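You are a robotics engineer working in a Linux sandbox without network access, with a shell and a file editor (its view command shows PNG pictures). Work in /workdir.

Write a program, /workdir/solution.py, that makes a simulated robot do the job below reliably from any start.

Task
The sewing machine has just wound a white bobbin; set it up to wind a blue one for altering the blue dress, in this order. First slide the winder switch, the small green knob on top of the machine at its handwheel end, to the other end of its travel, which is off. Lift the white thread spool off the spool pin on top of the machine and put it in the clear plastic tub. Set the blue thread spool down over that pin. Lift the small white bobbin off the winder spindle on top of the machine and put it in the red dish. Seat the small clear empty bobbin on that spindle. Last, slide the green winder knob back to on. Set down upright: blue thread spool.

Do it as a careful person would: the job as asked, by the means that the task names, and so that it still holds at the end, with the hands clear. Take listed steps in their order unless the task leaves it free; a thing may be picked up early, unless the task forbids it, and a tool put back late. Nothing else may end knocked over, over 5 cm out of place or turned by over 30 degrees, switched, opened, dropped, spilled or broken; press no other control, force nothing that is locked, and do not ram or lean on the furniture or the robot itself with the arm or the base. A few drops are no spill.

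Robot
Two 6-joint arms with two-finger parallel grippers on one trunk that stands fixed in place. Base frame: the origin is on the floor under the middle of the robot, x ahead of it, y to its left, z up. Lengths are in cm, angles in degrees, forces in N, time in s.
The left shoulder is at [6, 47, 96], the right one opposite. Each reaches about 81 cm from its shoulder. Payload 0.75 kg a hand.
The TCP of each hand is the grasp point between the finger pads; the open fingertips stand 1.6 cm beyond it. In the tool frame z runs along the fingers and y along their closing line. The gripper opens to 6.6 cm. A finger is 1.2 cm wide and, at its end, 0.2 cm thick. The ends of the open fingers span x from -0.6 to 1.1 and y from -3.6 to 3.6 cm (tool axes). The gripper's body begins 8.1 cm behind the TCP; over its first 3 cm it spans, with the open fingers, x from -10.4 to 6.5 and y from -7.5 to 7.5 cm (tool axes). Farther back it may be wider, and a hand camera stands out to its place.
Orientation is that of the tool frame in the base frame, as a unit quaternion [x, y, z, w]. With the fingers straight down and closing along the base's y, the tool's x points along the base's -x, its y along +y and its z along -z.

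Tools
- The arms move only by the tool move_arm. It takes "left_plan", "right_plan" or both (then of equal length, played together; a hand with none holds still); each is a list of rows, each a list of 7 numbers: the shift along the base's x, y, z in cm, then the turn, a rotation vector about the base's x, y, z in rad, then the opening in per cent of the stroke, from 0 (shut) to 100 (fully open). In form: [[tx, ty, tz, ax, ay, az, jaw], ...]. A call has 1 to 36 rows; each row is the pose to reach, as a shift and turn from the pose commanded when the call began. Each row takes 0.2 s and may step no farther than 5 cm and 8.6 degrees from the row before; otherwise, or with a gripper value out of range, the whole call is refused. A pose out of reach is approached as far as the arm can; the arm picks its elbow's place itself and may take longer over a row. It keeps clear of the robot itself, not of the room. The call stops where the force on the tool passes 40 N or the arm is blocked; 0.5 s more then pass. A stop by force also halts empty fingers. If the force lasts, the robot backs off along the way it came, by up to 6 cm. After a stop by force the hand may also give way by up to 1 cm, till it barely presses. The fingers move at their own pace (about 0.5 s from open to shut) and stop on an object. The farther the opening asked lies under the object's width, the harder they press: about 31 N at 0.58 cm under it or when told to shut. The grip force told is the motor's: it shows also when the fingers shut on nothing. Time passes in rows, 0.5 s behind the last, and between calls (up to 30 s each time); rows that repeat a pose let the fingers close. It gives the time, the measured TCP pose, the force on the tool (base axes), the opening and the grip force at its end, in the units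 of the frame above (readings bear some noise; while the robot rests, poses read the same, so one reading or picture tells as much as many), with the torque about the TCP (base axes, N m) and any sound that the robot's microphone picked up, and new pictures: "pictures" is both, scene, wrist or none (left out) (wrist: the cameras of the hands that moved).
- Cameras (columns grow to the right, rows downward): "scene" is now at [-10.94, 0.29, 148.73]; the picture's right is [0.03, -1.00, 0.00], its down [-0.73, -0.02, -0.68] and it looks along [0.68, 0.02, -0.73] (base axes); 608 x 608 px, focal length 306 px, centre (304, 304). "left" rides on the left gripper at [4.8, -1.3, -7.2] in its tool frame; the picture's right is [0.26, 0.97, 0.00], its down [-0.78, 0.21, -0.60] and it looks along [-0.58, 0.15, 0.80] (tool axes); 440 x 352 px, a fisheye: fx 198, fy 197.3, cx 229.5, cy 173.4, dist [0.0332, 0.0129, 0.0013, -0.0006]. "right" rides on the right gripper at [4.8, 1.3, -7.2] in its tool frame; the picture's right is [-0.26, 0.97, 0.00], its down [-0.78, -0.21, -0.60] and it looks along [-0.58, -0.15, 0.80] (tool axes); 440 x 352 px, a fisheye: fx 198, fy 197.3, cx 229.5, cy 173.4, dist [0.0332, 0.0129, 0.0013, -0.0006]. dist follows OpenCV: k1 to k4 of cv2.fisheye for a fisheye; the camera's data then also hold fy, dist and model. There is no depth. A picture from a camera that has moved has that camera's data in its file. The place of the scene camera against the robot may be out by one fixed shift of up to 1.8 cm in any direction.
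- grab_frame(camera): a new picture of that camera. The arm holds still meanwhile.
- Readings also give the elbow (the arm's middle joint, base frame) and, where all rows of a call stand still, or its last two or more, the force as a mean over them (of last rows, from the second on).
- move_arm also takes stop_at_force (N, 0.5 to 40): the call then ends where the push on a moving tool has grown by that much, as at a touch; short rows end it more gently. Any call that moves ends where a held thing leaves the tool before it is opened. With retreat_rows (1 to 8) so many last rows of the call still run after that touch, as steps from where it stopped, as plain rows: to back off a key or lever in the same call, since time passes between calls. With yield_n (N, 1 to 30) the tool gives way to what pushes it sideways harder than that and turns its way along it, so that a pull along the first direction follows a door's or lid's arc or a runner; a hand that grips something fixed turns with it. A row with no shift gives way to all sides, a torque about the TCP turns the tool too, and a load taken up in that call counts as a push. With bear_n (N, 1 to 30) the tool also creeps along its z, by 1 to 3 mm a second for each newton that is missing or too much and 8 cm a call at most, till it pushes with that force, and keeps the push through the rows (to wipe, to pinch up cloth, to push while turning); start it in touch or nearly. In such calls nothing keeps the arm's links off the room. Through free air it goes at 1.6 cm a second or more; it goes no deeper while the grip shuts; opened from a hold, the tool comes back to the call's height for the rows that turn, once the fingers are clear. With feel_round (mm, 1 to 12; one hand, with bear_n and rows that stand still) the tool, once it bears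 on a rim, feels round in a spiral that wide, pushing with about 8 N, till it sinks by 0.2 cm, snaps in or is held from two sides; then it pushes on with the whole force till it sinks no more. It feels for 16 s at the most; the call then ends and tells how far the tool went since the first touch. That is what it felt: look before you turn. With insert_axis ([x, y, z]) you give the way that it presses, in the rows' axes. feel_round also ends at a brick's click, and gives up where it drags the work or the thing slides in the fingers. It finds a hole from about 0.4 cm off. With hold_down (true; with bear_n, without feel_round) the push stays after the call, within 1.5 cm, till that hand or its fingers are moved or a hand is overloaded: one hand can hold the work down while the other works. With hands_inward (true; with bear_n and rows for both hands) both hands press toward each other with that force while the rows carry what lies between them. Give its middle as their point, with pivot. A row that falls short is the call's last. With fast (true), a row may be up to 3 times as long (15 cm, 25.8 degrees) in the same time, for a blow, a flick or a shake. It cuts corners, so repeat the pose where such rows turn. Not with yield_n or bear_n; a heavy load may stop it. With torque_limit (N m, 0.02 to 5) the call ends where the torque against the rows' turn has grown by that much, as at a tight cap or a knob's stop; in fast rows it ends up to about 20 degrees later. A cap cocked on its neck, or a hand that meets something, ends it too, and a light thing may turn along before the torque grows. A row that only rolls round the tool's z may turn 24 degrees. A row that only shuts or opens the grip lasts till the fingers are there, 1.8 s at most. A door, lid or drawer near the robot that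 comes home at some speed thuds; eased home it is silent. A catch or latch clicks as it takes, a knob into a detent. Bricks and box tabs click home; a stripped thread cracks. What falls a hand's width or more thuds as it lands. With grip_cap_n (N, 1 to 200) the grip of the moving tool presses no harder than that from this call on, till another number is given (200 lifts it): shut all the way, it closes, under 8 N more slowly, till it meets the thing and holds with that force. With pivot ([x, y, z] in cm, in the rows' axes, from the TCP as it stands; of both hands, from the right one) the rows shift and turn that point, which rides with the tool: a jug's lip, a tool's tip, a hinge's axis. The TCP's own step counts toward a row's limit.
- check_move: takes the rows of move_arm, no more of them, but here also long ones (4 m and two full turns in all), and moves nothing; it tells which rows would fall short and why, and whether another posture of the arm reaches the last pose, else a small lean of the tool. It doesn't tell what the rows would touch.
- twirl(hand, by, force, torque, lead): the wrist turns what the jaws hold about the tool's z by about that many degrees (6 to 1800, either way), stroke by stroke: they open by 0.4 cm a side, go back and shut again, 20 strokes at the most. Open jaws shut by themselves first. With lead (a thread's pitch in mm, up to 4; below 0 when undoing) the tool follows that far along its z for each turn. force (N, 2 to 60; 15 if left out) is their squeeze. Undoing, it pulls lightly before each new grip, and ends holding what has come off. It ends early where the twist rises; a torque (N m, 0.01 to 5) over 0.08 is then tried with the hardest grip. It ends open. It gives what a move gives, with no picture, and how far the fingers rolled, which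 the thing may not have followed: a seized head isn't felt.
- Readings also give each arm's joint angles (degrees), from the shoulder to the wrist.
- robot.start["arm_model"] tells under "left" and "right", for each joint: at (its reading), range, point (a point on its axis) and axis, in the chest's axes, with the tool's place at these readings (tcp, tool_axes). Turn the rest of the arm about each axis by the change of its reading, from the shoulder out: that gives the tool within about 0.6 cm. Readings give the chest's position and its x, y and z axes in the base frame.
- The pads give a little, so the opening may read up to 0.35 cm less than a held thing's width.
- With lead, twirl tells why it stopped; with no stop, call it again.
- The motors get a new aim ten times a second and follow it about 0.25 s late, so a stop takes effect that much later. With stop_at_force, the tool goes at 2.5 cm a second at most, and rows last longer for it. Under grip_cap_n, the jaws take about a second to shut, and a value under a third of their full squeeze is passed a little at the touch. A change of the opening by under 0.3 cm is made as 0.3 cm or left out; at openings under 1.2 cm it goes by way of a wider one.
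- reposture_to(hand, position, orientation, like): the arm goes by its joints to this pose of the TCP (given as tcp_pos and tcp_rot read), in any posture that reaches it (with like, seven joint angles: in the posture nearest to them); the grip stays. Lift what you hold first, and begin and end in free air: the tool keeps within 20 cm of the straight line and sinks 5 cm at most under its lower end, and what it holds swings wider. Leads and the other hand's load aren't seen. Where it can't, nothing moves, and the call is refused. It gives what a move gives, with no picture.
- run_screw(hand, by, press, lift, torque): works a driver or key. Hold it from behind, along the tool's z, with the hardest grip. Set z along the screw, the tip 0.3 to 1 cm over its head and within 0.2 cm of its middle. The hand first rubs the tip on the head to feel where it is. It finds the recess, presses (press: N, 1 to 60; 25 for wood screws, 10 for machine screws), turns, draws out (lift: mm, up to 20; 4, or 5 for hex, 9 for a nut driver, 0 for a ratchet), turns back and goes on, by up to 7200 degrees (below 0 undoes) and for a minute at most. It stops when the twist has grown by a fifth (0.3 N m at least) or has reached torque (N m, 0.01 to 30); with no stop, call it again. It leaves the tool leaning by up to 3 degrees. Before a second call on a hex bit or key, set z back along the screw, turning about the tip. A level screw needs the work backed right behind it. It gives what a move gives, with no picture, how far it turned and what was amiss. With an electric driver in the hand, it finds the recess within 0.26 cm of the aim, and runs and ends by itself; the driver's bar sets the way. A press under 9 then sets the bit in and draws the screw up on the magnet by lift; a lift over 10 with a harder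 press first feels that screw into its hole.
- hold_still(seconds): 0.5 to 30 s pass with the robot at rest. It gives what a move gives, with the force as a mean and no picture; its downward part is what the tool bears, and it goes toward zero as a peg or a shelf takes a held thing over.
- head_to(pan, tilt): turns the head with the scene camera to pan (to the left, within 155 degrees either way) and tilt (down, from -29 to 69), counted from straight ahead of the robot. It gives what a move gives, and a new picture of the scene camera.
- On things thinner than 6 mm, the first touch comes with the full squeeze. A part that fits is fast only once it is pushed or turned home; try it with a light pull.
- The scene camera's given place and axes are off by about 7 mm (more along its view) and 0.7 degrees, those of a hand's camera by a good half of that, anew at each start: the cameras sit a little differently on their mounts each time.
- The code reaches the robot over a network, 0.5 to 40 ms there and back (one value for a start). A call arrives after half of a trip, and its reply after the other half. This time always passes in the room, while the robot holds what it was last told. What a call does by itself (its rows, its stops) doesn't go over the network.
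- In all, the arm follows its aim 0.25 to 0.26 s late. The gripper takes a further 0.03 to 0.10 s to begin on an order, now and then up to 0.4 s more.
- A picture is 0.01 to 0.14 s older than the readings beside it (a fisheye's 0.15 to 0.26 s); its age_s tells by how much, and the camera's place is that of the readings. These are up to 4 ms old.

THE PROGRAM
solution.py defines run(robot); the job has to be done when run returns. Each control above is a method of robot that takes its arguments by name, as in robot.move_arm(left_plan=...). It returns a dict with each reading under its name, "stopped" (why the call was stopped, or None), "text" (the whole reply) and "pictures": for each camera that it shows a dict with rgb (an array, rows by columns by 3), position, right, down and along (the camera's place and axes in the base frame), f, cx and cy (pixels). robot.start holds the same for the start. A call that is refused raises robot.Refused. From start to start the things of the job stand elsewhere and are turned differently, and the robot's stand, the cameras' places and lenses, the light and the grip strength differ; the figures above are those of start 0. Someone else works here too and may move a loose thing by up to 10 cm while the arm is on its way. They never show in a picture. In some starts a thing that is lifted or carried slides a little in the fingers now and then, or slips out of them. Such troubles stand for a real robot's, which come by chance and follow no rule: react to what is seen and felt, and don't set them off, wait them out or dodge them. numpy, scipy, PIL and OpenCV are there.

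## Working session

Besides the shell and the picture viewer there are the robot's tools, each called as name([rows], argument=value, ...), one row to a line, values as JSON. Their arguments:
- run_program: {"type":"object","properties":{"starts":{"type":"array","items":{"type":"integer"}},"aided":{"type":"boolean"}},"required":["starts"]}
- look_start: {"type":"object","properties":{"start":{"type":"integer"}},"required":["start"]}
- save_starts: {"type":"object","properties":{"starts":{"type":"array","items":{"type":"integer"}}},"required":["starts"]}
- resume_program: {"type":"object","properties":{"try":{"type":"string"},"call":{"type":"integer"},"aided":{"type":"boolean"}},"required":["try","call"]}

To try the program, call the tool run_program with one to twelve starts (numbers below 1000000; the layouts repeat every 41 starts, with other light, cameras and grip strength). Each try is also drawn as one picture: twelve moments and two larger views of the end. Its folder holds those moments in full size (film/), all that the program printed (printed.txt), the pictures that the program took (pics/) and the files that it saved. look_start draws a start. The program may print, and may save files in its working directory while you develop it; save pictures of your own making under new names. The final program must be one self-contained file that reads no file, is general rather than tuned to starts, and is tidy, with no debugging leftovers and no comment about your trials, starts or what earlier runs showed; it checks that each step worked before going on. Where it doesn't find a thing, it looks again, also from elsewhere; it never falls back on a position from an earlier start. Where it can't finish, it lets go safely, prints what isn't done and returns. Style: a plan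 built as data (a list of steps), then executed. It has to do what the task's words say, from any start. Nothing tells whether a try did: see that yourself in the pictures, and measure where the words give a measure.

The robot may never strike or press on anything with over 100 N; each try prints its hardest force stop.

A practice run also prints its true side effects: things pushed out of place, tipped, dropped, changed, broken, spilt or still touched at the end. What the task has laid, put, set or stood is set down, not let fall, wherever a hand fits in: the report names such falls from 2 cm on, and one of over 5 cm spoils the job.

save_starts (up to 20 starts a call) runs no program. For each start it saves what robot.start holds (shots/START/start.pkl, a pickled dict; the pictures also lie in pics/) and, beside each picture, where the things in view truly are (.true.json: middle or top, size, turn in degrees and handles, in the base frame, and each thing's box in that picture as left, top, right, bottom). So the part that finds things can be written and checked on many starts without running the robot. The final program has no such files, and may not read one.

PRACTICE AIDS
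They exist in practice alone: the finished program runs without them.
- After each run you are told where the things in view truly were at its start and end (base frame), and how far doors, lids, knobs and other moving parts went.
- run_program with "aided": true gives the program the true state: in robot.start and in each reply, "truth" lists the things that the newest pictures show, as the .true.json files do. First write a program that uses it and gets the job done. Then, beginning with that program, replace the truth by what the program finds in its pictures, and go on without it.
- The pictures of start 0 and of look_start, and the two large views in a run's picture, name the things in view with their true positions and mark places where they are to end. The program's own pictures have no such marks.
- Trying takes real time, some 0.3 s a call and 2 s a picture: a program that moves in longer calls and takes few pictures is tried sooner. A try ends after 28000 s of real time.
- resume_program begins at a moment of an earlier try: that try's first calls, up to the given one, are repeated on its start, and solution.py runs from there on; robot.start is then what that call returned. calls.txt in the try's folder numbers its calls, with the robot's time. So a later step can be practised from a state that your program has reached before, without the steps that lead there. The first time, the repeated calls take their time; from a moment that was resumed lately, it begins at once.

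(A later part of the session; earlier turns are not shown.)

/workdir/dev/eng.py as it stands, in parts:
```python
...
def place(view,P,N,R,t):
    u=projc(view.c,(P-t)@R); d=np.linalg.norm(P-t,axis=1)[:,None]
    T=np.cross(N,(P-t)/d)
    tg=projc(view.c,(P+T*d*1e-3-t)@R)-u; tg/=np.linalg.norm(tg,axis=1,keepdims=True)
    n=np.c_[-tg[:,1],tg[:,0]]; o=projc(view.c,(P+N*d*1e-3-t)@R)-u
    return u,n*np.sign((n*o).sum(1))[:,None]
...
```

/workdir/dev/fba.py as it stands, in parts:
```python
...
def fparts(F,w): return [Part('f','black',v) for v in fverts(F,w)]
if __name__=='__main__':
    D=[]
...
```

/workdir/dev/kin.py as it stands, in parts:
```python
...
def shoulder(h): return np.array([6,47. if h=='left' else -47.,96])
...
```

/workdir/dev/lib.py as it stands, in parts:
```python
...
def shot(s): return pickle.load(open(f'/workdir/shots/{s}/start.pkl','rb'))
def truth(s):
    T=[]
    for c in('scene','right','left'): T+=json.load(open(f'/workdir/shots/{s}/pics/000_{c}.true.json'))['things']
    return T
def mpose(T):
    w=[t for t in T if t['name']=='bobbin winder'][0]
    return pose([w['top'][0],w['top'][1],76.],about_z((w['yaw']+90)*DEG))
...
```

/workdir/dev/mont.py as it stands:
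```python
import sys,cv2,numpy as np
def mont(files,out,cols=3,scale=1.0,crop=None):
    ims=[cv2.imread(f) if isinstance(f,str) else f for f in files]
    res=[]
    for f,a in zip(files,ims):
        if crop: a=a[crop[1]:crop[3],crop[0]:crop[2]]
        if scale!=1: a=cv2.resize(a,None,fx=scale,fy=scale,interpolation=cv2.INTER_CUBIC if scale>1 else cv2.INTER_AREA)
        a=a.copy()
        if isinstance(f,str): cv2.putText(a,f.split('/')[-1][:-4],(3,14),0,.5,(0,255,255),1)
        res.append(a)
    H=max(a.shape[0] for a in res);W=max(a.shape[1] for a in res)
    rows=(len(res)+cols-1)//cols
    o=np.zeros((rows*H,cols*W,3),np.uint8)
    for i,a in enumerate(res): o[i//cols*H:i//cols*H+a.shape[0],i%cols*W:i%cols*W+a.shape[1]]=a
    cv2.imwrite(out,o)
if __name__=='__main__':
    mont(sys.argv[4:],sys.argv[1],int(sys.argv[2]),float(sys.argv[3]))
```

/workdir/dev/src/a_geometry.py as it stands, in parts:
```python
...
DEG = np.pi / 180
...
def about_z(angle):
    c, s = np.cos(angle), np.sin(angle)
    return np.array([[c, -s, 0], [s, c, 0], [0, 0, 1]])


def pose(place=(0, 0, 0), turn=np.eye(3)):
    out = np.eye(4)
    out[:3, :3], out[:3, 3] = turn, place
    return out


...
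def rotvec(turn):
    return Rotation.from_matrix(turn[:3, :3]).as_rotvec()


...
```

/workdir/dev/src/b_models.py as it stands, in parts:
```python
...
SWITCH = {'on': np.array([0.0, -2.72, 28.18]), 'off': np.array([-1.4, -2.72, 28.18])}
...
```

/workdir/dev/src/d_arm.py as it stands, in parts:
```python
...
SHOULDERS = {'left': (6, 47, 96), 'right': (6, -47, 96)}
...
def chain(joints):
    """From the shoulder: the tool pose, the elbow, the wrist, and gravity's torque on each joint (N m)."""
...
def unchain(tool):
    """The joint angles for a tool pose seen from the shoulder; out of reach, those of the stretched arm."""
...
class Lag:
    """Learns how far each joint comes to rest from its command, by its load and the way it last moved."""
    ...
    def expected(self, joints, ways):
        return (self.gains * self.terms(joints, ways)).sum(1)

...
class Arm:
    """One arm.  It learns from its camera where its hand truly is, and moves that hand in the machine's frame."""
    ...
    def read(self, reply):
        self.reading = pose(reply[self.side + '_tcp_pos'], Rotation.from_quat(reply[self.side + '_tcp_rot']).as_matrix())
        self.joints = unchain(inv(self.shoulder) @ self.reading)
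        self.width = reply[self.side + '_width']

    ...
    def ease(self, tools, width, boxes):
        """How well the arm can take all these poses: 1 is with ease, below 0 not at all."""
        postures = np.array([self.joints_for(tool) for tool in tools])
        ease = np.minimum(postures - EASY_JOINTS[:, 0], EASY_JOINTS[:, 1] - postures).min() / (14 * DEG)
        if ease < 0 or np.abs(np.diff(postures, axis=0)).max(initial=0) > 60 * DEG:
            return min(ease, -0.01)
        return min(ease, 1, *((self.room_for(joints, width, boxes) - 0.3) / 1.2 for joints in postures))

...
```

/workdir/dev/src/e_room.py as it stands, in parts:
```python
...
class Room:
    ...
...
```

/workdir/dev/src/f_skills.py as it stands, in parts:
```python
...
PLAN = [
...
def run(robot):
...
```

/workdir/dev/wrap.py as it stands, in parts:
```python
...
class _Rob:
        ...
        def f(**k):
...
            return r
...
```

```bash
                                                ends[1] - 0.2 + 0.25 * norm(places - places[-1], axis=1)))
            short = max(0, max(need - self.room_for(joints, width, boxes) for joints, need in zip(path, wanted)))
            return short * 200 + norm(np.diff(places, axis=0), axis=1).sum() + 10 * norm(np.diff(path, axis=0), axis=1).sum(), short

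        def above(joints, back, height):
            tool = self.tool_at(joints, self.state)
            inward = (self.base(self.state)[:3, 3] - tool[:3, 3]) * (1, 1, 0)
            return self.joints_for(pose(back * inward / norm(inward) + UP * max(height - tool[2, 3], 2)) @ tool)

        options = [[self.joints, goal]]
        if cost(options[0])[1] > 0:
            lifts = list(product((0, 6, 13), (0, 16, 33, 39)))
            options += [[self.joints, above(joints, *lift), goal]
                        for joints in (self.joints, goal, (self.joints + goal) / 2) for lift in lifts]
            options += [[self.joints, above(self.joints, *lift), above(goal, *lift), goal] for lift in lifts]
            dice = np.random.default_rng(0)
            options += [[self.joints, above(self.joints + (goal - self.joints) * dice.random(6), *lift), goal]
                        for lift in lifts * 3]
        options = [stops for stops in options
                   if all(((EASY_JOINTS[:, 0] < via) & (via < EASY_JOINTS[:, 1])).all() for via in stops[1:-1])]
        (_, short), stops = min(((cost(stops), stops) for stops in options), key=lambda entry: entry[0])
        if short > 2:
            raise Trouble(f'the {self.side} arm finds no clear way')
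        return stops[1:]

    # -- moving

    def send(self, commands, **options):
        """Plays commanded poses as rows."""
        for first in range(0, len(commands), 36):
            batch = commands[first:first + 36]
            rows = [[*map(float, command[:3, 3] - self.command[:3, 3]),
                     *map(float, rotvec(command @ inv(self.command))), 100 * self.opening / STROKE] for command in batch]
            reply = self.room.robot.move_arm(**{self.side + '_plan': rows}, pictures='none', **options)
            self.read(reply)
            self.command = batch[-1]
            if reply['stopped']:
                self.command = self.reading
            if self.load and self.width < 2 * self.load.kind.radius - 0.7:
                thing, self.load = self.load, None
                thing.pose = None
                raise Dropped(f'the {thing.name} left the fingers')
            if reply['stopped']:
                raise Trouble(f"the {self.side} arm stopped: {reply['stopped']}")

    def follow(self, track, free=True):
        """Leads the joints along a track, with their lag made up for."""
        start = anchor = self.joints
        commands, last = [], self.command
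        for joints in track:
            turned = np.abs(joints - anchor) > 0.03 * DEG
            self.ways = np.where(turned, np.sign(joints - anchor), self.ways)
            anchor = np.where(turned, joints, anchor)
            aim = joints - self.lag.expected(joints, self.ways)
            command = self.shoulder @ chain(aim)[0]
            step = unscrew(inv(last) @ command)
            count = int(max(norm(step[3:]) / 4.5, norm(step[:3]) / (8 * DEG))) + 1
            commands += [last @ screw(step * k / count) for k in range(1, count)] + [command]
            last = command
        self.send(commands + [last])
        if free:
            self.lag.learn(self.joints, self.ways, self.joints - aim, track[-1] - start)

    @staticmethod
    def pacing(rows):
        """Shares of a move, row by row, that start and end softly."""
        share = np.linspace(0, 1, max(int(np.ceil(1.5 * rows)), 2) + 1)[1:]
        return share ** 2 * (3 - 2 * share)

    def travel(self, goal, skip=()):
        """Goes to a posture by a way that is clear of everything but the things to skip."""
        track, start = [], self.joints
        for stop in self.route(goal, self.room.boxes(skip)):
            length = norm(chain(stop)[0][:3, 3] - chain(start)[0][:3, 3])
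            rows = max(length / 3.5, np.abs(stop - start).max() / (7 * DEG))
            track += [start + (stop - start) * share for share in self.pacing(rows + 1)]
            start = stop
        self.follow(track)

    def slide(self, target, pace=1.2, free=True):
        """Moves the tool straight to a pose, at `pace` cm a row."""
        start = self.tool
        shift, spin = target[:3, 3] - start[:3, 3], rotvec(target @ inv(start))
        self.follow([self.joints_for(pose(start[:3, 3] + shift * share,
                                          Rotation.from_rotvec(spin * share).as_matrix() @ start[:3, :3]))
                     for share in self.pacing(max(norm(shift) / pace, norm(spin) / (4 * DEG)))], free)

    def settle(self, target, across=0.06, upward=0.1):
        """Moves to a pose, and corrects until the tool is within these distances of it."""
        for _ in range(5):
            self.slide(target)
            miss = self.tool[:3, 3] - target[:3, 3]
            if norm(miss[:2]) < across and abs(miss[2]) < upward:
                break

    def grip(self, opening, rows=4, **options):
        self.opening = float(np.clip(opening, 0, STROKE))
        self.send([self.command] * rows, **options)


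E
cat > e_room.py <<'E'
# ---------------------------------------------------------------- the room

# `pad` is the point between the fingers (tool frame) that goes to the thing's axis at `grip` above its foot.
Kind = namedtuple('Kind', 'radius height pad grip')
SPOOL = Kind(1.44, 4.2, np.array([0.25, 0, 0.9]), 2.6)
BOBBIN = Kind(1.025, 1.2, np.array([0.5, 0, 1.55]), 0.35)

TABLE_HEIGHT = 76.0
RIGHT_OF_MACHINE = ((-18, 18), (-44, -4))
LEFT_OF_MACHINE = ((-18, 18), (38, 90))


class Thing:
    """A loose thing.  Its pose is that of its foot: in the tool frame while held, and None while not known."""

    def __init__(self, name, parts, kind=None, place=None):
        self.name, self.parts, self.kind = name, parts, kind
        self.pose = None if place is None else pose(place)
        self.holder = None
        self.hull = np.vstack([part.points[::4] for part in parts])

    @property
    def on_machine(self):
        return self.pose is not None and self.pose[2, 3] > MACHINE_TOP - 3


class Boxes:
    """Obstacles, each as (pose, low corner, high corner, whether things are stood on it)."""

    def __init__(self, entries):
        frames, lows, highs, bearing = (np.array(column) for column in zip(*entries))
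        self.into, self.middles, self.halves = inv(frames), (lows + highs) / 2, (highs - lows) / 2
        self.bearing = np.nonzero(bearing)[0]

    def gaps(self, points):
        local = points @ np.swapaxes(self.into[:, :3, :3], 1, 2) + (self.into[:, :3, 3] - self.middles)[:, None]
        out = np.abs(local) - self.halves[:, None]
        return (norm(np.maximum(out, 0), axis=2) + np.minimum(out.max(2), 0)).T


class Room:
    """What is known of the machine, the things and the arms."""

    def __init__(self, robot):
        self.robot, self.switch, self.arms = robot, None, {}
        self.things = {thing.name: thing for thing in (
            Thing('white spool', spool('thread'), SPOOL, PIN.seat),
            Thing('blue spool', spool('blue'), SPOOL),
            Thing('white bobbin', bobbin(), BOBBIN, SPINDLE.seat),
            Thing('clear bobbin', bobbin(), BOBBIN),
            Thing('tub', TUB),
            Thing('dish', DISH))}
        self.stand = None

    def landmarks(self):
        if self.switch:
            return MACHINE + [Part('green', KNOB[0].points + SWITCH[self.switch])]
        return MACHINE + [Part(None, np.vstack([KNOB[0].points + end for end in SWITCH.values()]))]

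    def boxes(self, skip=()):
        """The obstacles, without the things and pegs to skip."""
        here, base = np.eye(4), inv(pose(self.stand[:3], about_z(self.stand[3])))
        entries = [(here, (-18, -47, -5), (60, 130, 0), True),
                   (here, (-100, -70, -80), (100, -49, 100), False),
                   (base, (-40, -57, 0), (14, 57, 91.5), False)]
        for part in self.landmarks():
            low, high = part.points.min(0), part.points.max(0)
            if not any(norm(part.middle[:2] - spot[:2]) < 0.8 and low[2] > 28 for spot in skip if isinstance(spot, np.ndarray)):
                entries.append((here, low, high, high[2] > 27.5 and high[2] < 28.5))
        held = [arm.load for arm in self.arms.values()]
        for thing in self.things.values():
            if thing.pose is None or thing in held or any(thing is other for other in skip):
                continue
            low, high = thing.hull.min(0), thing.hull.max(0)
            if thing.name == 'tub':
                for axis, side in product((0, 1), (-1, 1)):
                    wall = np.array([low, high])
                    wall[:, axis] = np.sort(side * (high[axis] - np.array([0, 0.3])))
                    entries.append((thing.pose, *wall, False))
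            else:
                entries.append((thing.pose, low, high, thing.name == 'dish'))
        return Boxes(entries)


E
cat > f_skills.py <<'E'
# ---------------------------------------------------------------- finding things

HEADINGS = range(-120, 161, 10)


def scene_views(room):
    """Scene pictures: the first as the head stands, further ones from other angles."""
    yield View(room.robot.grab_frame(camera='scene')['pictures']['scene'])
    for pan, tilt in ((-20, 45), (-50, 45), (20, 45), (0, 35)):
        yield View(room.robot.head_to(pan=pan, tilt=tilt)['pictures']['scene'])


def best_fit(view, parts, ground, candidates, cov, backdrop):
    fits = [view.fit(parts, ground @ spot, cov, backdrop) for _, spot in candidates]
    return max(fits, key=lambda fit: fit.share * min(fit.count / 20, 1), default=Fit(None, cov, 0, 0))


def find_machine(room):
    for view in scene_views(room):
        ground = inv(view.camera) @ pose((0, 0, TABLE_HEIGHT))
        candidates = view.scan(MACHINE, ground, ((20, 80), (-100, 50)), range(-70, 71, 10), 1.8, 5, backdrop='any')
        fit = best_fit(view, MACHINE, ground, candidates[:8], doubt((0.7, 0.7, 5), (1.5, 1.5, 1)), 'any')
        if fit.share > 0.42 and fit.count > 100:
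            machine = view.camera @ fit.pose
            room.stand = np.r_[machine[:2, 3], TABLE_HEIGHT, rotvec(machine)[2]]
            room.scene_ground = machine
            room.arms = {side: Arm(room, side) for side in SHOULDERS}
            return
    raise Trouble('the sewing machine is not to be seen')


def find_tub(room):
    for view in scene_views(room):
        ground = inv(view.camera) @ room.scene_ground
        ground = view.fit(MACHINE, ground, doubt(1, 1)).pose
        candidates = view.scan(TUB, ground, LEFT_OF_MACHINE, range(0, 180, 15), 0.8, 2)
        fit = best_fit(view, TUB, ground, candidates[:4], doubt((0, 0, 8), (0.7, 0.7, 0.05)), 'dark')
        if fit.share > 0.75:
            room.things['tub'].pose = inv(ground) @ fit.pose
            return
    raise Trouble('the tub is not to be seen')


def choose(arm, options, width, skip=()):
    """The best of some (dislike, tool poses, result); gives its result."""
    boxes, best, top = arm.room.boxes(skip), None, -np.inf
    for dislike, tools, result in sorted(options, key=lambda option: option[0]):
        if 1 - dislike <= top:
            break
        ease = arm.ease(tools, width, boxes)
        if ease >= 0 and ease - dislike > top:
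            best, top = result, ease - dislike
    if best is None:
        raise Trouble(f'the {arm.side} hand has no room there')
    return best


def bearing(arm, place):
    """The heading from the arm's shoulder to a place."""
    away = place - arm.base(arm.state)[:3, 3]
    return np.arctan2(away[1], away[0]) / DEG


def wake(arm):
    """Before an arm's first job: finds its camera's mount and the machine from two sides."""
    if arm.mount is not None:
        return
    places = ((-7, -10, 37), (-9, -17, 36), (-12, -4, 38)) if arm.side == 'right' else ((-8, 22, 37), (-11, 27, 37), (-14, 30, 37))
    arm.grip(STROKE, rows=1)
    for place, (turn, tilt) in product(places, ((10, 42), (-15, 50))):
        options = [(abs(heading - bearing(arm, place) - turn) / 100 + abs(lean - tilt) / 50,
                    [pose(place, pointing(heading, lean))], pose(place, pointing(heading, lean)))
                   for heading, lean in product(HEADINGS, (35, 42, 50, 58))]
        try:
            arm.travel(arm.joints_for(choose(arm, options, STROKE)))
            if arm.look():
                return
        except Trouble:
            pass
    arm.mount = None
    raise Trouble(f'the {arm.side} hand does not see the machine')


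def sight(arm, thing, turn, shift, rise):
    """Fits a standing thing near its known pose in the arm's last picture; tells whether it is there."""
    ground = arm.ground(arm.state)
    backdrop = 'any' if thing.on_machine else 'dark'
    others = [(arm.load.parts, inv(arm.mount) @ arm.load.pose)] if arm.load else []
    others += [(MACHINE[:10], ground)]
    fit = arm.view.fit(thing.parts, ground @ thing.pose, doubt((0, 0, turn), (shift, shift, rise)), backdrop, others)
    if fit.share < 0.55 or fit.count < 15:
        return False
    thing.pose = inv(ground) @ fit.pose
    return True


def spot_things(arm):
    """Searches the arm's last picture for the things on the table right of the machine."""
    room, view, ground = arm.room, arm.view, arm.ground(arm.state)
    for name, yaws, step in (('dish', range(0, 180, 20), 0.6), ('blue spool', [0], 0.25), ('clear bobbin', [0], 0.2)):
        thing = room.things[name]
        if thing is arm.load or thing.on_machine:
            continue
        candidates = view.scan(thing.parts, ground, RIGHT_OF_MACHINE, yaws, step, 2)
        boxes = room.boxes([thing])
        candidates = [entry for entry in candidates[:10] if boxes.gaps(entry[1][None, :3, 3] + UP)[0].min() > 0.5]
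        fit = best_fit(view, thing.parts, ground, candidates[:4],
                       doubt((0, 0, 10 if len(yaws) > 1 else 0), (0.3, 0.3, 0.05)), 'dark')
        if fit.share > 0.7 and fit.count >= 15:
            thing.pose = inv(ground) @ fit.pose


def survey(arm, thing):
    """Looks over the table right of the machine, from one place after another, till the thing is found."""
    thing.pose = None
    for place in ((-5, -22, 24), (2, -19, 18), (-10, -16, 20), (0, -30, 18), (-12, -4, 34), (8, -24, 20)):
        options = [(abs(heading - 60) / 100 + tilt / 40, [pose(place, pointing(heading, tilt))], pose(place, pointing(heading, tilt)))
                   for heading, tilt in product(HEADINGS, (-10, 0, 10, 20, 30))]
        try:
            arm.travel(arm.joints_for(choose(arm, options, max(arm.width, arm.opening))))
        except Dropped:
            raise
        except Trouble:
            continue
        arm.look()
        spot_things(arm)
        if thing.pose is not None:
            return
    raise Trouble(f'the {thing.name} is not to be seen')


# ---------------------------------------------------------------- handling

def grasp(kind, place, heading, tilt):
    """The tool pose that holds an upright thing with its foot at this place."""
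    turn = pointing(heading, tilt)
    return pose(place + UP * kind.grip - turn @ kind.pad, turn)


def peg_ease(arm, kind, peg, tilt):
    """How well the arm could work at a peg with this tilt."""
    boxes = arm.room.boxes([peg.seat, *arm.room.things.values()])
    ahead = bearing(arm, peg.seat)
    return max(arm.ease([raised(grasp(kind, peg.seat, ahead + turn, tilt), height)
                         for height in (0, peg.tip - peg.seat[2] + 1.5)], 2 * kind.radius + 1.5, boxes)
               for turn in (0, -15, 15, 30))


def take(arm, thing, tilts, peg=None):
    """Picks a standing thing up; `tilts` gives the dislike of each tilt of the hand."""
    kind, room = thing.kind, arm.room
    opening = 2 * kind.radius + 1.8
    lift = peg.tip - peg.seat[2] + 1.2 if peg else 1.5
    skip = [thing] + ([peg.seat] if peg else [])
    place = thing.pose[:3, 3]
    options = []
    for heading, (tilt, dislike) in product(HEADINGS, tilts.items()):
        tool = grasp(kind, place, heading, tilt)
        options.append((dislike + abs(heading - bearing(arm, place)) / 400,
                        [backed(tool, 5), tool, raised(tool, lift)], (heading, tilt)))
    heading, tilt = choose(arm, options, opening, skip)
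    arm.opening = opening
    arm.travel(arm.joints_for(backed(grasp(kind, place, heading, tilt), 5)))
    thing.pose = pose(place, about_z(heading * DEG))
    for distance, shift in ((2, 0.1 if peg else 0.7), (0, 0.1 if peg else 0.3), (0, 0.1)):
        arm.look()
        if not sight(arm, thing, 0, shift, 0.05 if thing.on_machine else 0.15) and not peg:
            arm.slide(backed(arm.tool, 3))
            thing.pose = None
            raise Trouble(f'the {thing.name} is no longer where it was')
        target = backed(grasp(kind, thing.pose[:3, 3], heading, tilt), distance)
        if norm(target[:3, 3] - arm.tool[:3, 3]) > 0.12:
            arm.settle(target, 0.1, 0.1 if distance == 0 else 0.4)
    arm.grip(2 * kind.radius + 0.5, rows=2)
    arm.grip(0, rows=5)
    if abs(arm.width - 2 * kind.radius) > 0.6:
        arm.grip(opening)
        arm.slide(backed(arm.tool, 5))
        raise Trouble(f'the fingers did not close on the {thing.name}')
    thing.pose = inv(arm.tool) @ thing.pose
    thing.pose[1, 3] -= carried(thing.pose, UP * kind.grip)[1]
    arm.load = thing
    arm.slide(raised(arm.tool, lift), pace=0.6, free=not peg)
    arm.look()


def holding(arm, place, heading, lean=0):
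    """The tool pose at which the held thing stands at a place, leaning forward by so many degrees."""
    foot = place + UP * arm.load.kind.radius * abs(np.sin(lean * DEG))
    return pose(foot, about_z(heading * DEG) @ about_y(lean * DEG)) @ inv(arm.load.pose)


def foot(arm):
    return (arm.tool @ arm.load.pose)[:3, 3]


def lower(arm, target, depth):
    """Lowers the tool to a pose and `depth` beyond; gives how far above that it was held up."""
    arm.slide(raised(target, -depth), pace=0.35, free=False)
    return arm.tool[2, 3] - target[2, 3] + depth


def let_go(arm, rise=0.0):
    """Takes the pressure off, opens the fingers and draws back."""
    thing, standing = arm.load, arm.tool @ arm.load.pose
    arm.follow([arm.joints], free=False)
    arm.load = None
    thing.pose = pose(standing[:3, 3], about_z(np.arctan2(standing[1, 0], standing[0, 0])))
    arm.grip(2 * thing.kind.radius + 0.3, rows=3)
    arm.grip(2 * thing.kind.radius + 1.4, rows=3)
    if rise:
        arm.slide(raised(arm.tool, rise))
    arm.slide(backed(arm.tool, 4))


def set_down(arm, target):
    """Lowers the held thing till it stands."""
    arm.settle(raised(target, 0.8), 0.1, 0.3)
    for depth in (0.3, 0.6, 0.9, 1.2):
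        if lower(arm, target, depth) > 0.22:
            break


def stand_at(arm, places, leans=(0,), hover=3.0, recheck=None, rise=0.0):
    """Stands the held thing at the best of some places."""
    thing = arm.load
    options = []
    for (rank, place), heading, lean in product(enumerate(places), HEADINGS, leans):
        tool = holding(arm, place, heading, lean)
        options.append((0.05 * rank + abs(lean) / 60 + abs(heading - bearing(arm, place)) / 400,
                        [tool, raised(tool, hover), backed(raised(tool, rise), 4)], (place, heading, lean)))
    place, heading, lean = choose(arm, options, 2 * thing.kind.radius + 1.4)
    arm.travel(arm.joints_for(raised(holding(arm, place, heading, lean), hover)))
    arm.look()
    if recheck:
        place = place + recheck()
    set_down(arm, holding(arm, place, heading, lean))
    arm.look()
    let_go(arm, rise)


def thread_onto(arm, peg):
    """Lowers the held thing over a peg down to its seat, and lets go."""
    thing, length = arm.load, peg.tip - peg.seat[2]
    options = []
    for heading in HEADINGS:
        tool = holding(arm, peg.seat, heading)
        options.append((abs(heading - bearing(arm, peg.seat)) / 200,
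                        [backed(tool, 4), tool, raised(tool, length + 1.5)], heading))
    heading = choose(arm, options, 2 * thing.kind.radius + 1.4, [peg.seat])
    arm.travel(arm.joints_for(raised(holding(arm, peg.seat, heading), length + 1.5)))
    for forward, left in ((0, 0), (0, 0), (0.1, 0), (-0.1, 0), (0, 0.1), (0, -0.1), (0.2, 0), (-0.2, 0)):
        aim = peg.seat + about_z(heading * DEG) @ (forward, left, 0)
        for height in (0.7, 0.35, 0.35, 0.35):
            arm.look()
            miss = foot(arm) - aim - UP * length
            if norm(miss[:2]) < 0.04 and miss[2] < 0.5:
                break
            arm.settle(raised(holding(arm, aim, heading), length + height), 0.03, 0.15)
        lower(arm, raised(holding(arm, aim, heading), length), 0.7)
        arm.look()
        if foot(arm)[2] < peg.tip - 0.35:
            break
        arm.slide(raised(arm.tool, 0.9))
    else:
        raise Trouble(f'the {thing.name} does not go onto its peg')
    for depth in (0.3, 1.0, 2.0):
        lower(arm, holding(arm, peg.seat, heading), depth)
        arm.look()
        if foot(arm)[2] < peg.seat[2] + 0.08:
            break
    let_go(arm)
    arm.look()
    if not sight(arm, thing, 0, 0.15, 0.3):
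        raise Trouble(f'the {thing.name} is not seen on its peg')


def rest(arm):
    """Takes an arm back to where it began."""
    arm.travel(arm.home)


# ---------------------------------------------------------------- the steps

def read_switch(arm):
    """Where along its slot the winder knob stands."""
    arm.look()
    ground, middle = arm.ground(arm.state), (SWITCH['on'] + SWITCH['off']) / 2
    fit = arm.view.fit(KNOB, ground @ pose(middle), doubt(0, (0.7, 0.03, 0.03)))
    if fit.share < 0.5:
        raise Trouble('the winder knob is not to be seen')
    return (inv(ground) @ fit.pose)[:3, 3]


def set_switch(room, to):
    arm, end = room.arms['right'], SWITCH[to]
    kind = Kind(0.8, 1.35, np.array([0.4, 0, 1.4]), 0.55)
    wake(arm)
    options = []
    for heading, tilt in product(range(60, 101, 10), range(15, 56, 5)):
        tools = [grasp(kind, place, heading, tilt) for place in SWITCH.values()]
        options.append((abs(heading - 90) / 40 + tilt / 150, tools + [backed(tools[0], 4)], (heading, tilt)))
    heading, tilt = choose(arm, options, 3.4, list(SWITCH.values()))
    arm.opening, room.switch = 3.4, None
    arm.travel(arm.joints_for(backed(grasp(kind, (SWITCH['on'] + SWITCH['off']) / 2, heading, tilt), 4)))
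    for extra in (0.4, 1.0, 1.8, 2.5):
        knob = read_switch(arm)
        if abs(knob[0] - end[0]) < 0.08:
            room.switch = to
            return
        arm.settle(backed(grasp(kind, knob, heading, tilt), 1.5), 0.15, 0.4)
        arm.settle(grasp(kind, knob, heading, tilt), 0.1, 0.15)
        arm.grip(1.3)
        way = np.sign(end[0] - knob[0])
        arm.slide(grasp(kind, end + (way * extra, 0, 0), heading, tilt), pace=0.3, free=False)
        arm.follow([arm.joints], free=False)
        arm.grip(3.4)
        arm.slide(backed(arm.tool, 3))
    raise Trouble(f'the winder knob does not stay at {to}')


def peg_tilts(arm, kind, peg, tilts):
    eases = {tilt: peg_ease(arm, kind, peg, tilt) for tilt in tilts}
    return {tilt: (1 - ease) * 0.6 + (tilt - min(tilts)) / 100 for tilt, ease in eases.items() if ease >= 0}


def spool_to_tub(room):
    thing, tub, right, left = room.things['white spool'], room.things['tub'], room.arms['right'], room.arms['left']
    find_tub(room)
    far = norm(tub.pose[:2, 3] - right.base(right.state)[:2, 3]) > norm(tub.pose[:2, 3] - left.base(left.state)[:2, 3])
    take(right, thing, {tilt: tilt / 100 for tilt in range(30, 61, 5)}, PIN)
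    arm = right
    if far:
        middle = (right.base(right.state)[1, 3] + left.base(left.state)[1, 3]) / 2
        stand_at(right, [np.array([-0.8, np.clip(middle + 1, 13.5, 21), MACHINE_TOP])], hover=2)
        rest(right)
        arm = left
        wake(left)
        take(left, thing, {tilt: tilt / 100 for tilt in range(30, 61, 5)})

    def recheck():
        before = tub.pose[:3, 3]
        if not sight(arm, tub, 4, 0.7, 0.3):
            raise Trouble('the tub is not where it was')
        return tub.pose[:3, 3] - before

    stand_at(arm, [tub.pose[:3, 3] + 0.3 * UP], leans=(0, 5, 10, 15, 20), hover=7, recheck=recheck, rise=4)
    arm.look()
    if arm is left:
        rest(left)


def onto_peg(room, name, peg, tilts):
    arm, thing = room.arms['right'], room.things[name]
    survey(arm, thing)
    take(arm, thing, peg_tilts(arm, thing.kind, peg, tilts))
    arm.slide(backed(arm.tool, 4))
    thread_onto(arm, peg)


def bobbin_to_dish(room):
    arm, thing, dish = room.arms['right'], room.things['white bobbin'], room.things['dish']
    take(arm, thing, {tilt: tilt / 100 for tilt in range(15, 56, 5)}, SPINDLE)
    if dish.pose is None:
        survey(arm, dish)

    def recheck():
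        before = dish.pose[:3, 3]
        if not sight(arm, dish, 5, 0.7, 0.2):
            raise Trouble('the dish is not where it was')
        return dish.pose[:3, 3] - before

    stand_at(arm, [dish.pose[:3, 3] + 2.2 * UP], hover=6, recheck=recheck)
    arm.look()


PLAN = [
    ('find the sewing machine', find_machine, {}),
    ('slide the winder switch to off', set_switch, {'to': 'off'}),
    ('put the white spool in the tub', spool_to_tub, {}),
    ('set the blue spool on the pin', onto_peg, {'name': 'blue spool', 'peg': PIN, 'tilts': range(30, 61, 5)}),
    ('put the white bobbin in the dish', bobbin_to_dish, {}),
    ('seat the clear bobbin on the spindle', onto_peg, {'name': 'clear bobbin', 'peg': SPINDLE, 'tilts': range(15, 56, 5)}),
    ('slide the winder switch to on', set_switch, {'to': 'on'}),
]


def run(robot):
    room = Room(robot)
    for index, (what, step, arguments) in enumerate(PLAN):
        try:
            step(room, **arguments)
        except Trouble as trouble:
            print('not done:', what, '-', trouble)
            return
    rest(room.arms['right'])
E
cat > /workdir/dev/wrap.py <<'E'


# ======== practice harness ========
import pickle, time, traceback, sys, os
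np.set_printoptions(suppress=True, linewidth=200, precision=2)
_LOG=[]; _TXT=[]; _FITS=[]; _NP=[0]; _CALLS=[0]
def _say(*a): _TXT.append(' '.join(str(x) for x in a))
class _Rob:
    def __init__(s,r): s.r=r; s.start=r.start; s.Refused=r.Refused; _LOG.append(('start',{},r.start))
    def __getattr__(s,n):
        def f(**k):
            r=getattr(s.r,n)(**k); _LOG.append((n,k,dict(r))); _CALLS[0]+=1
            if r.get('stopped'): _say('  !! stopped',r['stopped'],'|',r['text'][:300])
            for l in r['text'].split('\n'):
                if 'sound' in l.lower() or 'heard' in l.lower(): _say('  ~~',l[:200])
            return r
        return f
def _wrap(o,n,after):
    f=getattr(o,n) if not isinstance(o,dict) else o[n]
    def g(*a,**k):
        r=f(*a,**k); after(r,*a,**k); return r
    if isinstance(o,dict): o[n]=g
    else: setattr(o,n,g)
def _pname(parts): return {len(MACHINE):'machine',len(MACHINE)+1:'machine',6:'fingers'}.get(len(parts),'/'.join(str(p.colour) for p in parts))
def _fit(r,v,parts,guess,cov,backdrop='any',others=()):
    idx=next((i for i in range(len(_LOG)-1,-1,-1) if any(p is v.lens for p in _LOG[i][2].get('pictures',{}).values())),-1)
    d=inv(guess)@r.pose
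    mv=norm(carried(d,(0,4,29))-(0,4,29)) if len(parts)>10 else d[:3,3]
    _say(f'    fit#{len(_FITS)} call{idx} {_pname(parts)} share {r.share:.2f} n {r.count} moved',np.round(mv,2),rotvec(d)/DEG)
    pk=lambda P:[(p.colour,p.points.astype(np.float32)) for p in P] if len(P)<9 else ('M',len(P),P[-1].colour,P[-1].points.astype(np.float32))
    _FITS.append(dict(call=idx,cam=[k for k,p in _LOG[idx][2]['pictures'].items() if p is v.lens][0],parts=pk(parts),guess=guess,cov=cov,backdrop=backdrop,others=[(pk(p),f) for p,f in others],clear=np.packbits(v.clear),res=tuple(r)))
_wrap(View,'fit',_fit)
def _fol(r,a,track,free=True):
    T=a.tool; W=a.tool_at(track[-1],a.state); rep=_LOG[-1][2]
    _say(f'  {a.side[0]} call{_CALLS[0]} t{rep["t"]:.0f} n{len(track)}{"" if free else " C"} at',T[:3,3],'err',T[:3,3]-W[:3,3],'dq',(a.joints-track[-1])/DEG,'w',a.width,'F',rep[a.side+'_contact_force'])
_wrap(Arm,'follow',_fol)
def _look(r,a):
    s=''
    if a.load: s=f'load {a.load.name} grip {carried(a.load.pose,UP*a.load.kind.grip)} tilt {np.degrees(np.arccos(-a.load.pose[2,2])):.1f} foot {foot(a)} axis {(a.tool@a.load.pose)[:2,2]/DEG}'
    _say(f'  look {r} tool',a.tool[:3,3],'off',a.state[:6]/DEG,'left',a.state[16:19]/DEG,a.state[19:],s)
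_wrap(Arm,'look',_look)
_wrap(Arm,'grip',lambda r,a,o,**k:_say(f'  grip call{_CALLS[0]}',round(o,2),'->',a.width,_LOG[-1][2][a.side+'_grasp_force']))
_G=globals()
_wrap(_G,'choose',lambda r,a,*x,**k:_say('  choose',r if not isinstance(r,np.ndarray) else r[:3,3]))
_wrap(_G,'sight',lambda r,a,t,*x,**k:_say('  sight',t.name,r,None if t.pose is None else t.pose[:3,3]))
_wrap(_G,'spot_things',lambda r,a,*x,**k:_say('  spotted',{t.name:t.pose[:3,3] for t in a.room.things.values() if t.pose is not None}))
def _enter(n):
    f=_G[n]
    def g(*a,**k):
        _say('==',n,f'call{_CALLS[0]}',[getattr(x,'name',getattr(x,'side','')) for x in a])
        try: return f(*a,**k)
        except Trouble as e: _say('  XX',n,e); raise
    _G[n]=g
for _n in ('wake','take','stand_at','thread_onto','let_go','survey','set_down','read_switch'):
    if _n in _G: _enter(_n)
_run=run
def run(robot):
    t0=time.process_time()
    try: _run(_Rob(robot))
    except Exception: traceback.print_exc(file=sys.stdout); _say(traceback.format_exc())
    finally:
        print('calls',_CALLS[0],'cpu %.0f'%(time.process_time()-t0),'troubles',[l[5:] for l in _TXT if l.startswith('  XX')][:8])
        open('log.txt','w').write('\n'.join(_TXT)); pickle.dump((_LOG,_FITS),open('log.pkl','wb'))
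E
cat > /workdir/dev/mk.sh <<'E'
#!/bin/bash
cd /workdir; cat dev/src/*.py > solution.py; [ "$1" = final ] || cat dev/wrap.py >> solution.py; python -c "import ast;ast.parse(open('/workdir/solution.py').read())"; wc -l solution.py
E
chmod +x /workdir/dev/mk.sh; /workdir/dev/mk.sh
```

```text
1286 solution.py
```

```bash
cd /workdir/dev; cat > mock.py <<'E'
import sys; sys.path.insert(0,'/workdir/dev')
import lib
from lib import *
G=lib.__dict__
class Mock:
    class Refused(Exception): pass
    def __init__(s,st):
        s.start=st; s.cmd={h:pose(st[h+'_tcp_pos'],Rotation.from_quat(st[h+'_tcp_rot']).as_matrix()) for h in SHOULDERS}; s.r=dict(st); s.t=0; s.minq=9; s.n=0
    def move_arm(s,pictures='none',**k):
        h='left' if 'left_plan' in k else 'right'; rows=np.array(k[h+'_plan']); c=s.cmd[h]; last=c; s.n+=1
        assert len(rows)<=36
        for r in rows:
            T=pose(c[:3,3]+r[:3],Rotation.from_rotvec(r[3:6]).as_matrix()@c[:3,:3])
            assert norm(T[:3,3]-last[:3,3])<5 and norm(rotvec(T@inv(last)))<8.6*DEG; last=T
        s.cmd[h]=T; s.t+=.2*len(rows)+.5
        a=s.room.arms[h]; q=unchain(inv(a.shoulder)@T); q=q+Lag().expected(q,a.ways); T=a.shoulder@chain(q)[0]
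        w=rows[-1,6]*.066
        if w<.1: w=2*s.want.kind.radius
        s.r.update({h+'_tcp_pos':T[:3,3],h+'_tcp_rot':Rotation.from_matrix(T[:3,:3]).as_quat(),h+'_width':w,'stopped':None}); return dict(s.r)
def trial(s,edit=None,verbose=False):
    T=truth(s); M=mpose(T); rob=Mock(shot(s)); place={}
    for t in T:
        if 'centre' in t and t['centre'][2]<82: place[{'notions tub':'tub','thread spool':'blue spool','pin dish':'dish','empty bobbin':'clear bobbin'}[t['name']]]=inv(M)@pose((*t['centre'][:2],76),about_z(t['yaw']*DEG))
    place.setdefault('clear bobbin',pose((0,-11,0)))
    if edit: M=edit(M,place)
    notes=[]
    def find_machine(room):
        rob.room=room; room.stand=np.r_[M[:3,3],rotvec(M)[2]]; room.arms={h:Arm(room,h) for h in SHOULDERS}
    def look(a): a.mount=np.eye(4); return True
    def spot(a,*x,**k):
        for n in ('blue spool','dish','clear bobbin'):
            t=a.room.things[n]
            if t is not a.load and not t.on_machine: t.pose=place[n].copy()
    def find_tub(room): room.things['tub'].pose=place['tub']
    st=[0]
    def read_switch(a):
        st[0]+=1; return SWITCH[['on','off','off','on'][(st[0]-1)%4]]
    def take(a,t,*x,**k): rob.want=t; return O['take'](a,t,*x,**k)
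    def choose(a,o,w,skip=()):
        r=O['choose'](a,o,w,skip); f=sys._getframe(1).f_code.co_name
        e=[a.ease(t,w,a.room.boxes(skip)) for d,t,res in o if res is r][0]
        if f not in('wake','survey'): notes.append(f"{a.side[0]}{f[:4]}{tuple(x for x in r if np.isscalar(x)) if isinstance(r,tuple) else r}{e:.1f}".replace(' ',''))
        return r
    Arm.look=look
    G.update(spot_things=spot,find_tub=find_tub,read_switch=read_switch,sight=lambda *a,**k:True,take=take,choose=choose)
    PLAN[0]=(PLAN[0][0],find_machine,{})
    t0=time.time(); run(rob); print(s,M[:2,3],'t%.0f n%d cpu%.0f'%(rob.t,rob.n,time.time()-t0),' '.join(notes),flush=True)
O=dict(G)
if __name__=='__main__':
    for s in map(int,sys.argv[1:]): trial(s)
E
export OMP_NUM_THREADS=1 OPENBLAS_NUM_THREADS=1; (python mock.py $(seq 0 14) > /tmp/m1.txt 2>&1 & python mock.py $(seq 15 29) > /tmp/m2.txt 2>&1; wait); cat /tmp/m1.txt /tmp/m2.txt
```

```text
0 [ 51.  -14.5] t218 n107 cpu35 rset_(90,25)0.6 rtake(40,45)1.0 rstan(50,0)1.0 ltake(-50,40)1.0 lstan(30,20)0.9 rtake(-30,45)1.0 rthre401.0 rtake(50,25)1.0 rstan(-20,0)0.3 rtake(60,40)1.0 rthre600.8 rset_(80,20)0.5
1 [ 51.  -14.5] t211 n107 cpu30 rset_(90,25)0.6 rtake(40,45)1.0 rstan(50,0)1.0 ltake(-50,40)1.0 lstan(-30,20)0.8 rtake(70,45)1.0 rthre401.0 rtake(50,25)1.0 rstan(60,0)0.3 rtake(-20,20)1.0 rthre500.8 rset_(80,20)0.5
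not done: put the white spool in the tub - the right hand has no room there
2 [ 46.  -19.5] t31 n16 cpu3 rset_(90,20)0.6 rtake(40,30)1.0
3 [ 51.  -14.5] t222 n108 cpu34 rset_(90,25)0.6 rtake(40,45)1.0 rstan(50,0)1.0 ltake(-50,40)1.0 lstan(-30,10)1.0 rtake(0,45)1.0 rthre401.0 rtake(50,25)1.0 rstan(-20,0)0.3 rtake(-10,20)1.0 rthre500.8 rset_(80,20)0.5
4 [ 51.  -14.5] t212 n106 cpu35 rset_(90,25)0.6 rtake(40,45)1.0 rstan(50,0)1.0 ltake(-50,40)1.0 lstan(80,15)1.0 rtake(40,45)1.0 rthre401.0 rtake(50,25)1.0 rstan(40,0)0.3 rtake(10,20)1.0 rthre500.8 rset_(80,20)0.5
5 [ 51.  -14.5] t218 n107 cpu33 rset_(90,25)0.6 rtake(40,45)1.0 rstan(50,0)1.0 ltake(-50,40)1.0 lstan(-80,10)1.0 rtake(50,50)1.0 rthre401.0 rtake(50,25)1.0 rstan(-20,0)0.3 rtake(40,20)1.0 rthre500.8 rset_(80,20)0.5
6 [ 51.  -14.5] t216 n107 cpu27 rset_(90,25)0.6 rtake(40,45)1.0 rstan(50,0)1.0 ltake(-50,40)1.0 lstan(20,15)1.0 rtake(120,50)0.9 rthre401.0 rtake(50,25)1.0 rstan(-10,0)0.3 rtake(10,20)1.0 rthre500.8 rset_(80,20)0.5
7 [ 51.  -14.5] t219 n109 cpu27 rset_(90,25)0.6 rtake(40,45)1.0 rstan(50,0)1.0 ltake(-50,40)1.0 lstan(-30,15)1.0 rtake(100,45)1.0 rthre401.0 rtake(50,25)1.0 rstan(50,0)0.3 rtake(130,50)0.4 rthre600.7 rset_(80,20)0.5
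8 [ 51.  -14.5] t209 n106 cpu26 rset_(90,25)0.6 rtake(40,45)1.0 rstan(50,0)1.0 ltake(-50,40)1.0 lstan(40,20)0.9 rtake(50,45)1.0 rthre401.0 rtake(50,25)1.0 rstan(50,0)0.3 rtake(0,20)1.0 rthre500.8 rset_(80,20)0.5
9 [ 51.  -14.5] t222 n107 cpu28 rset_(90,25)0.6 rtake(40,45)1.0 rstan(50,0)1.0 ltake(-50,40)1.0 lstan(-50,10)1.0 rtake(-10,45)1.0 rthre401.0 rtake(50,25)1.0 rstan(-20,0)0.3 rtake(90,40)1.0 rthre600.8 rset_(80,20)0.5
10 [ 51.  -14.5] t218 n107 cpu26 rset_(90,25)0.6 rtake(40,45)1.0 rstan(50,0)1.0 ltake(-50,40)1.0 lstan(-40,15)1.0 rtake(60,45)1.0 rthre401.0 rtake(50,25)1.0 rstan(-20,0)0.3 rtake(50,20)1.0 rthre500.8 rset_(80,20)0.5
11 [ 51.  -14.5] t218 n107 cpu30 rset_(90,25)0.6 rtake(40,45)1.0 rstan(50,0)1.0 ltake(-50,40)1.0 lstan(-70,10)1.0 rtake(120,45)1.0 rthre401.0 rtake(50,25)1.0 rstan(40,0)0.3 rtake(10,20)1.0 rthre500.8 rset_(80,20)0.5
12 [ 41.  -14.5] t212 n107 cpu31 rset_(90,20)0.6 rtake(50,30)1.0 rstan(50,0)1.0 ltake(-50,30)1.0 lstan(50,15)0.9 rtake(80,30)1.0 rthre501.0 rtake(50,15)1.0 rstan(40,0)0.3 rtake(140,15)1.0 rthre500.8 rset_(80,15)0.5
13 [ 51.  -14.5] t217 n107 cpu32 rset_(90,25)0.6 rtake(40,45)1.0 rstan(50,0)1.0 ltake(-50,40)1.0 lstan(90,15)1.0 rtake(130,45)1.0 rthre401.0 rtake(50,25)1.0 rstan(50,0)0.3 rtake(10,20)1.0 rthre500.8 rset_(80,20)0.5
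14 [ 51.  -14.5] t211 n106 cpu33 rset_(90,25)0.6 rtake(40,45)1.0 rstan(50,0)1.0 ltake(-50,40)1.0 lstan(50,20)0.6 rtake(50,45)1.0 rthre401.0 rtake(50,25)1.0 rstan(40,0)0.3 rtake(10,20)1.0 rthre500.8 rset_(80,20)0.5
not done: put the white spool in the tub - the right hand has no room there
15 [ 40.  -67.5] t33 n16 cpu3 rset_(90,20)0.6 rtake(20,30)1.0
16 [ 41.  -14.5] t219 n108 cpu31 rset_(90,20)0.6 rtake(50,30)1.0 rstan(50,0)1.0 ltake(-50,30)1.0 lstan(90,5)1.0 rtake(90,45)1.0 rthre501.0 rtake(50,15)1.0 rstan(-10,0)0.3 rtake(90,40)0.9 rthre600.8 rset_(80,15)0.5
17 [ 41.  -14.5] t211 n106 cpu30 rset_(90,20)0.6 rtake(50,30)1.0 rstan(50,0)1.0 ltake(-50,30)1.0 lstan(-70,15)1.0 rtake(60,30)1.0 rthre501.0 rtake(50,15)1.0 rstan(10,0)0.3 rtake(-20,15)1.0 rthre500.8 rset_(80,15)0.5
18 [ 51.  -14.5] t213 n107 cpu31 rset_(90,25)0.6 rtake(40,45)1.0 rstan(50,0)1.0 ltake(-50,40)1.0 lstan(-80,10)1.0 rtake(60,45)1.0 rthre401.0 rtake(50,25)1.0 rstan(40,0)0.3 rtake(-10,20)1.0 rthre500.8 rset_(80,20)0.5
19 [ 46.  -14.5] t216 n107 cpu28 rset_(90,20)0.6 rtake(40,35)1.0 rstan(50,0)1.0 ltake(-50,30)1.0 lstan(-40,10)0.9 rtake(50,35)1.0 rthre401.0 rtake(50,15)1.0 rstan(20,0)0.3 rtake(130,40)0.8 rthre600.8 rset_(80,15)0.5
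20 [ 51.  -14.5] t216 n108 cpu28 rset_(90,25)0.6 rtake(40,45)1.0 rstan(50,0)1.0 ltake(-50,40)1.0 lstan(-40,15)1.0 rtake(40,45)1.0 rthre401.0 rtake(50,25)1.0 rstan(50,0)0.3 rtake(120,40)1.0 rthre600.8 rset_(80,20)0.5
21 [ 51.  -14.5] t214 n107 cpu34 rset_(90,25)0.6 rtake(40,45)1.0 rstan(50,0)1.0 ltake(-50,40)1.0 lstan(-80,10)1.0 rtake(70,45)1.0 rthre401.0 rtake(50,25)1.0 rstan(50,0)0.3 rtake(20,20)1.0 rthre500.8 rset_(80,20)0.5
not done: put the white spool in the tub - the right hand has no room there
22 [ 46.  -19.5] t32 n16 cpu2 rset_(90,20)0.6 rtake(40,30)1.0
23 [ 51.  -14.5] t218 n108 cpu27 rset_(90,25)0.6 rtake(40,45)1.0 rstan(50,0)1.0 ltake(-50,40)1.0 lstan(-70,10)1.0 rtake(-50,45)1.0 rthre401.0 rtake(50,25)1.0 rstan(40,0)0.3 rtake(-10,20)1.0 rthre500.8 rset_(80,20)0.5
not done: put the white bobbin in the dish - the right hand has no room there
24 [ 51.  -14.5] t142 n70 cpu17 rset_(90,25)0.6 rtake(40,45)1.0 rstan(50,0)1.0 ltake(-50,40)1.0 lstan(-40,10)0.8 rtake(40,45)1.0 rthre401.0 rtake(50,25)1.0
not done: put the white spool in the tub - the right hand has no room there
25 [ 32.9 -81.7] t36 n16 cpu3 rset_(90,20)0.6 rtake(0,30)1.0
26 [ 51.  -19.5] t218 n107 cpu28 rset_(90,20)0.6 rtake(40,40)1.0 rstan(50,0)0.4 ltake(-50,40)1.0 lstan(-60,10)1.0 rtake(40,40)1.0 rthre401.0 rtake(50,20)1.0 rstan(40,0)0.3 rtake(80,30)1.0 rthre500.8 rset_(80,15)0.5
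27 [ 51.  -14.5] t215 n107 cpu29 rset_(90,25)0.6 rtake(40,45)1.0 rstan(50,0)1.0 ltake(-50,40)1.0 lstan(-100,10)1.0 rtake(40,45)1.0 rthre401.0 rtake(50,25)1.0 rstan(50,0)0.3 rtake(60,25)1.0 rthre500.8 rset_(80,20)0.5
not done: put the white spool in the tub - the right hand has no room there
28 [ 56.  -19.5] t33 n16 cpu3 rset_(90,40)0.6 rtake(30,45)1.0
29 [ 51.  -14.5] t220 n108 cpu30 rset_(90,25)0.6 rtake(40,45)1.0 rstan(50,0)1.0 ltake(-50,40)1.0 lstan(-70,10)1.0 rtake(60,45)1.0 rthre401.0 rtake(50,25)1.0 rstan(50,0)0.3 rtake(90,35)0.9 rthre500.7 rset_(80,20)0.5
```

run_program(starts=[4])

```text
start 4: the program ran to its end; ended at 111 s after 59 calls; force stops 0; side effects: white spool is still touched; picture: runs/006_start4/film.png
truly, at the start (base frame, cm): winder switch middle [51.0, -17.2, 104.9], slid to 1.4 (shut 0.0, open 1.4); thread spool middle [53.0, -6.0, 106.4], turned -90.0 degrees; notions tub middle [39.2, 59.2, 78.5], turned -4.0 degrees; thread spool middle [56.6, -39.6, 78.1], turned -73.0 degrees; spool pin top [53.0, -6.0, 104.3], turned -90.0 degrees; wound bobbin middle [51.0, -14.5, 105.0], turned -90.0 degrees; pin dish middle [42.7, -39.4, 77.5], turned -48.0 degrees; empty bobbin middle [55.1, -34.6, 76.6], turned 174.0 degrees; bobbin winder top [51.0, -14.5, 104.4], turned -90.0 degrees; handwheel middle [51.5, -22.1, 98.8], turned to -0.0 degrees (shut 0.0, open 360.0); stitch pattern dial middle [43.8, -14.3, 98.1], turned to 0.0 degrees (shut 0.0, open 90.0); stitch length dial middle [43.8, -14.3, 90.5], turned to 0.0 degrees (shut 0.0, open 180.0)
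truly, at the end (base frame, cm): winder switch middle [49.6, -17.2, 104.9], slid to 0.0 (shut 0.0, open 1.4); thread spool middle [39.0, 59.3, 85.9], turned 59.0 degrees; notions tub middle [39.2, 59.2, 78.5], turned -4.0 degrees; thread spool middle [56.6, -39.6, 78.1], turned -73.0 degrees; spool pin top [53.0, -6.0, 104.3], turned -90.0 degrees; wound bobbin middle [51.0, -14.5, 105.0], turned -90.0 degrees; pin dish middle [42.7, -39.4, 77.5], turned -48.0 degrees; empty bobbin middle [55.1, -34.6, 76.6], turned 174.0 degrees; bobbin winder top [51.0, -14.5, 104.4], turned -90.0 degrees; sewing pin middle [60.8, 60.0, 76.1], turned 110.0 degrees; sewing pin middle [61.0, 66.5, 76.1], turned 78.0 degrees; orange clip jaw middle [65.0, 83.3, 77.2], turned to -0.0 degrees (shut 0.0, open 32.0); fabric clip middle [65.0, 83.4, 76.4], turned 38.0 degrees; handwheel middle [51.5, -22.1, 98.8], turned to 0.0 degrees (shut 0.0, open 360.0); green clip jaw middle [62.2, 89.8, 77.2], turned to -0.0 degrees (shut 0.0, open 32.0); stitch pattern dial middle [43.8, -14.3, 98.1], turned to 0.0 degrees (shut 0.0, open 90.0)
truly, parts that move: winder switch slides from 0 (shut) to 14 (open) mm: 14 at the start, -0 to 14 on the way, 0 at the end; handwheel turns from 0 (shut) to 360 (open) degrees: -0 at the start, -0 to -0 on the way, 0 at the end; stitch pattern dial turns from 0 (shut) to 90 (open) degrees: 0 at the start, 0 to 0 on the way, 0 at the end; stitch length dial turns from 0 (shut) to 180 (open) degrees: 0 at the start, 0 to 0 on the way, 0 at the end; reverse lever slides from 0 (shut) to 12 (open) mm: -0 at the start, -0 to -0 on the way, -0 at the end; presser foot lever turns from 0 (shut) to 20 (open) degrees: 19.9 at the start, 19.7 to 19.9 on the way, 19.7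 at the end; start button slides from 0 (shut) to 2 (open) mm: -0 at the start, -0 to -0 on the way, -0 at the end; power switch slides from 0 (shut) to 14 (open) mm: -0 at the start, -0 to -0 on the way, -0 at the end
not done: put the white spool in the tub - the tub is not where it was
calls 59 cpu 28 troubles ['stand_at the tub is not where it was']
```

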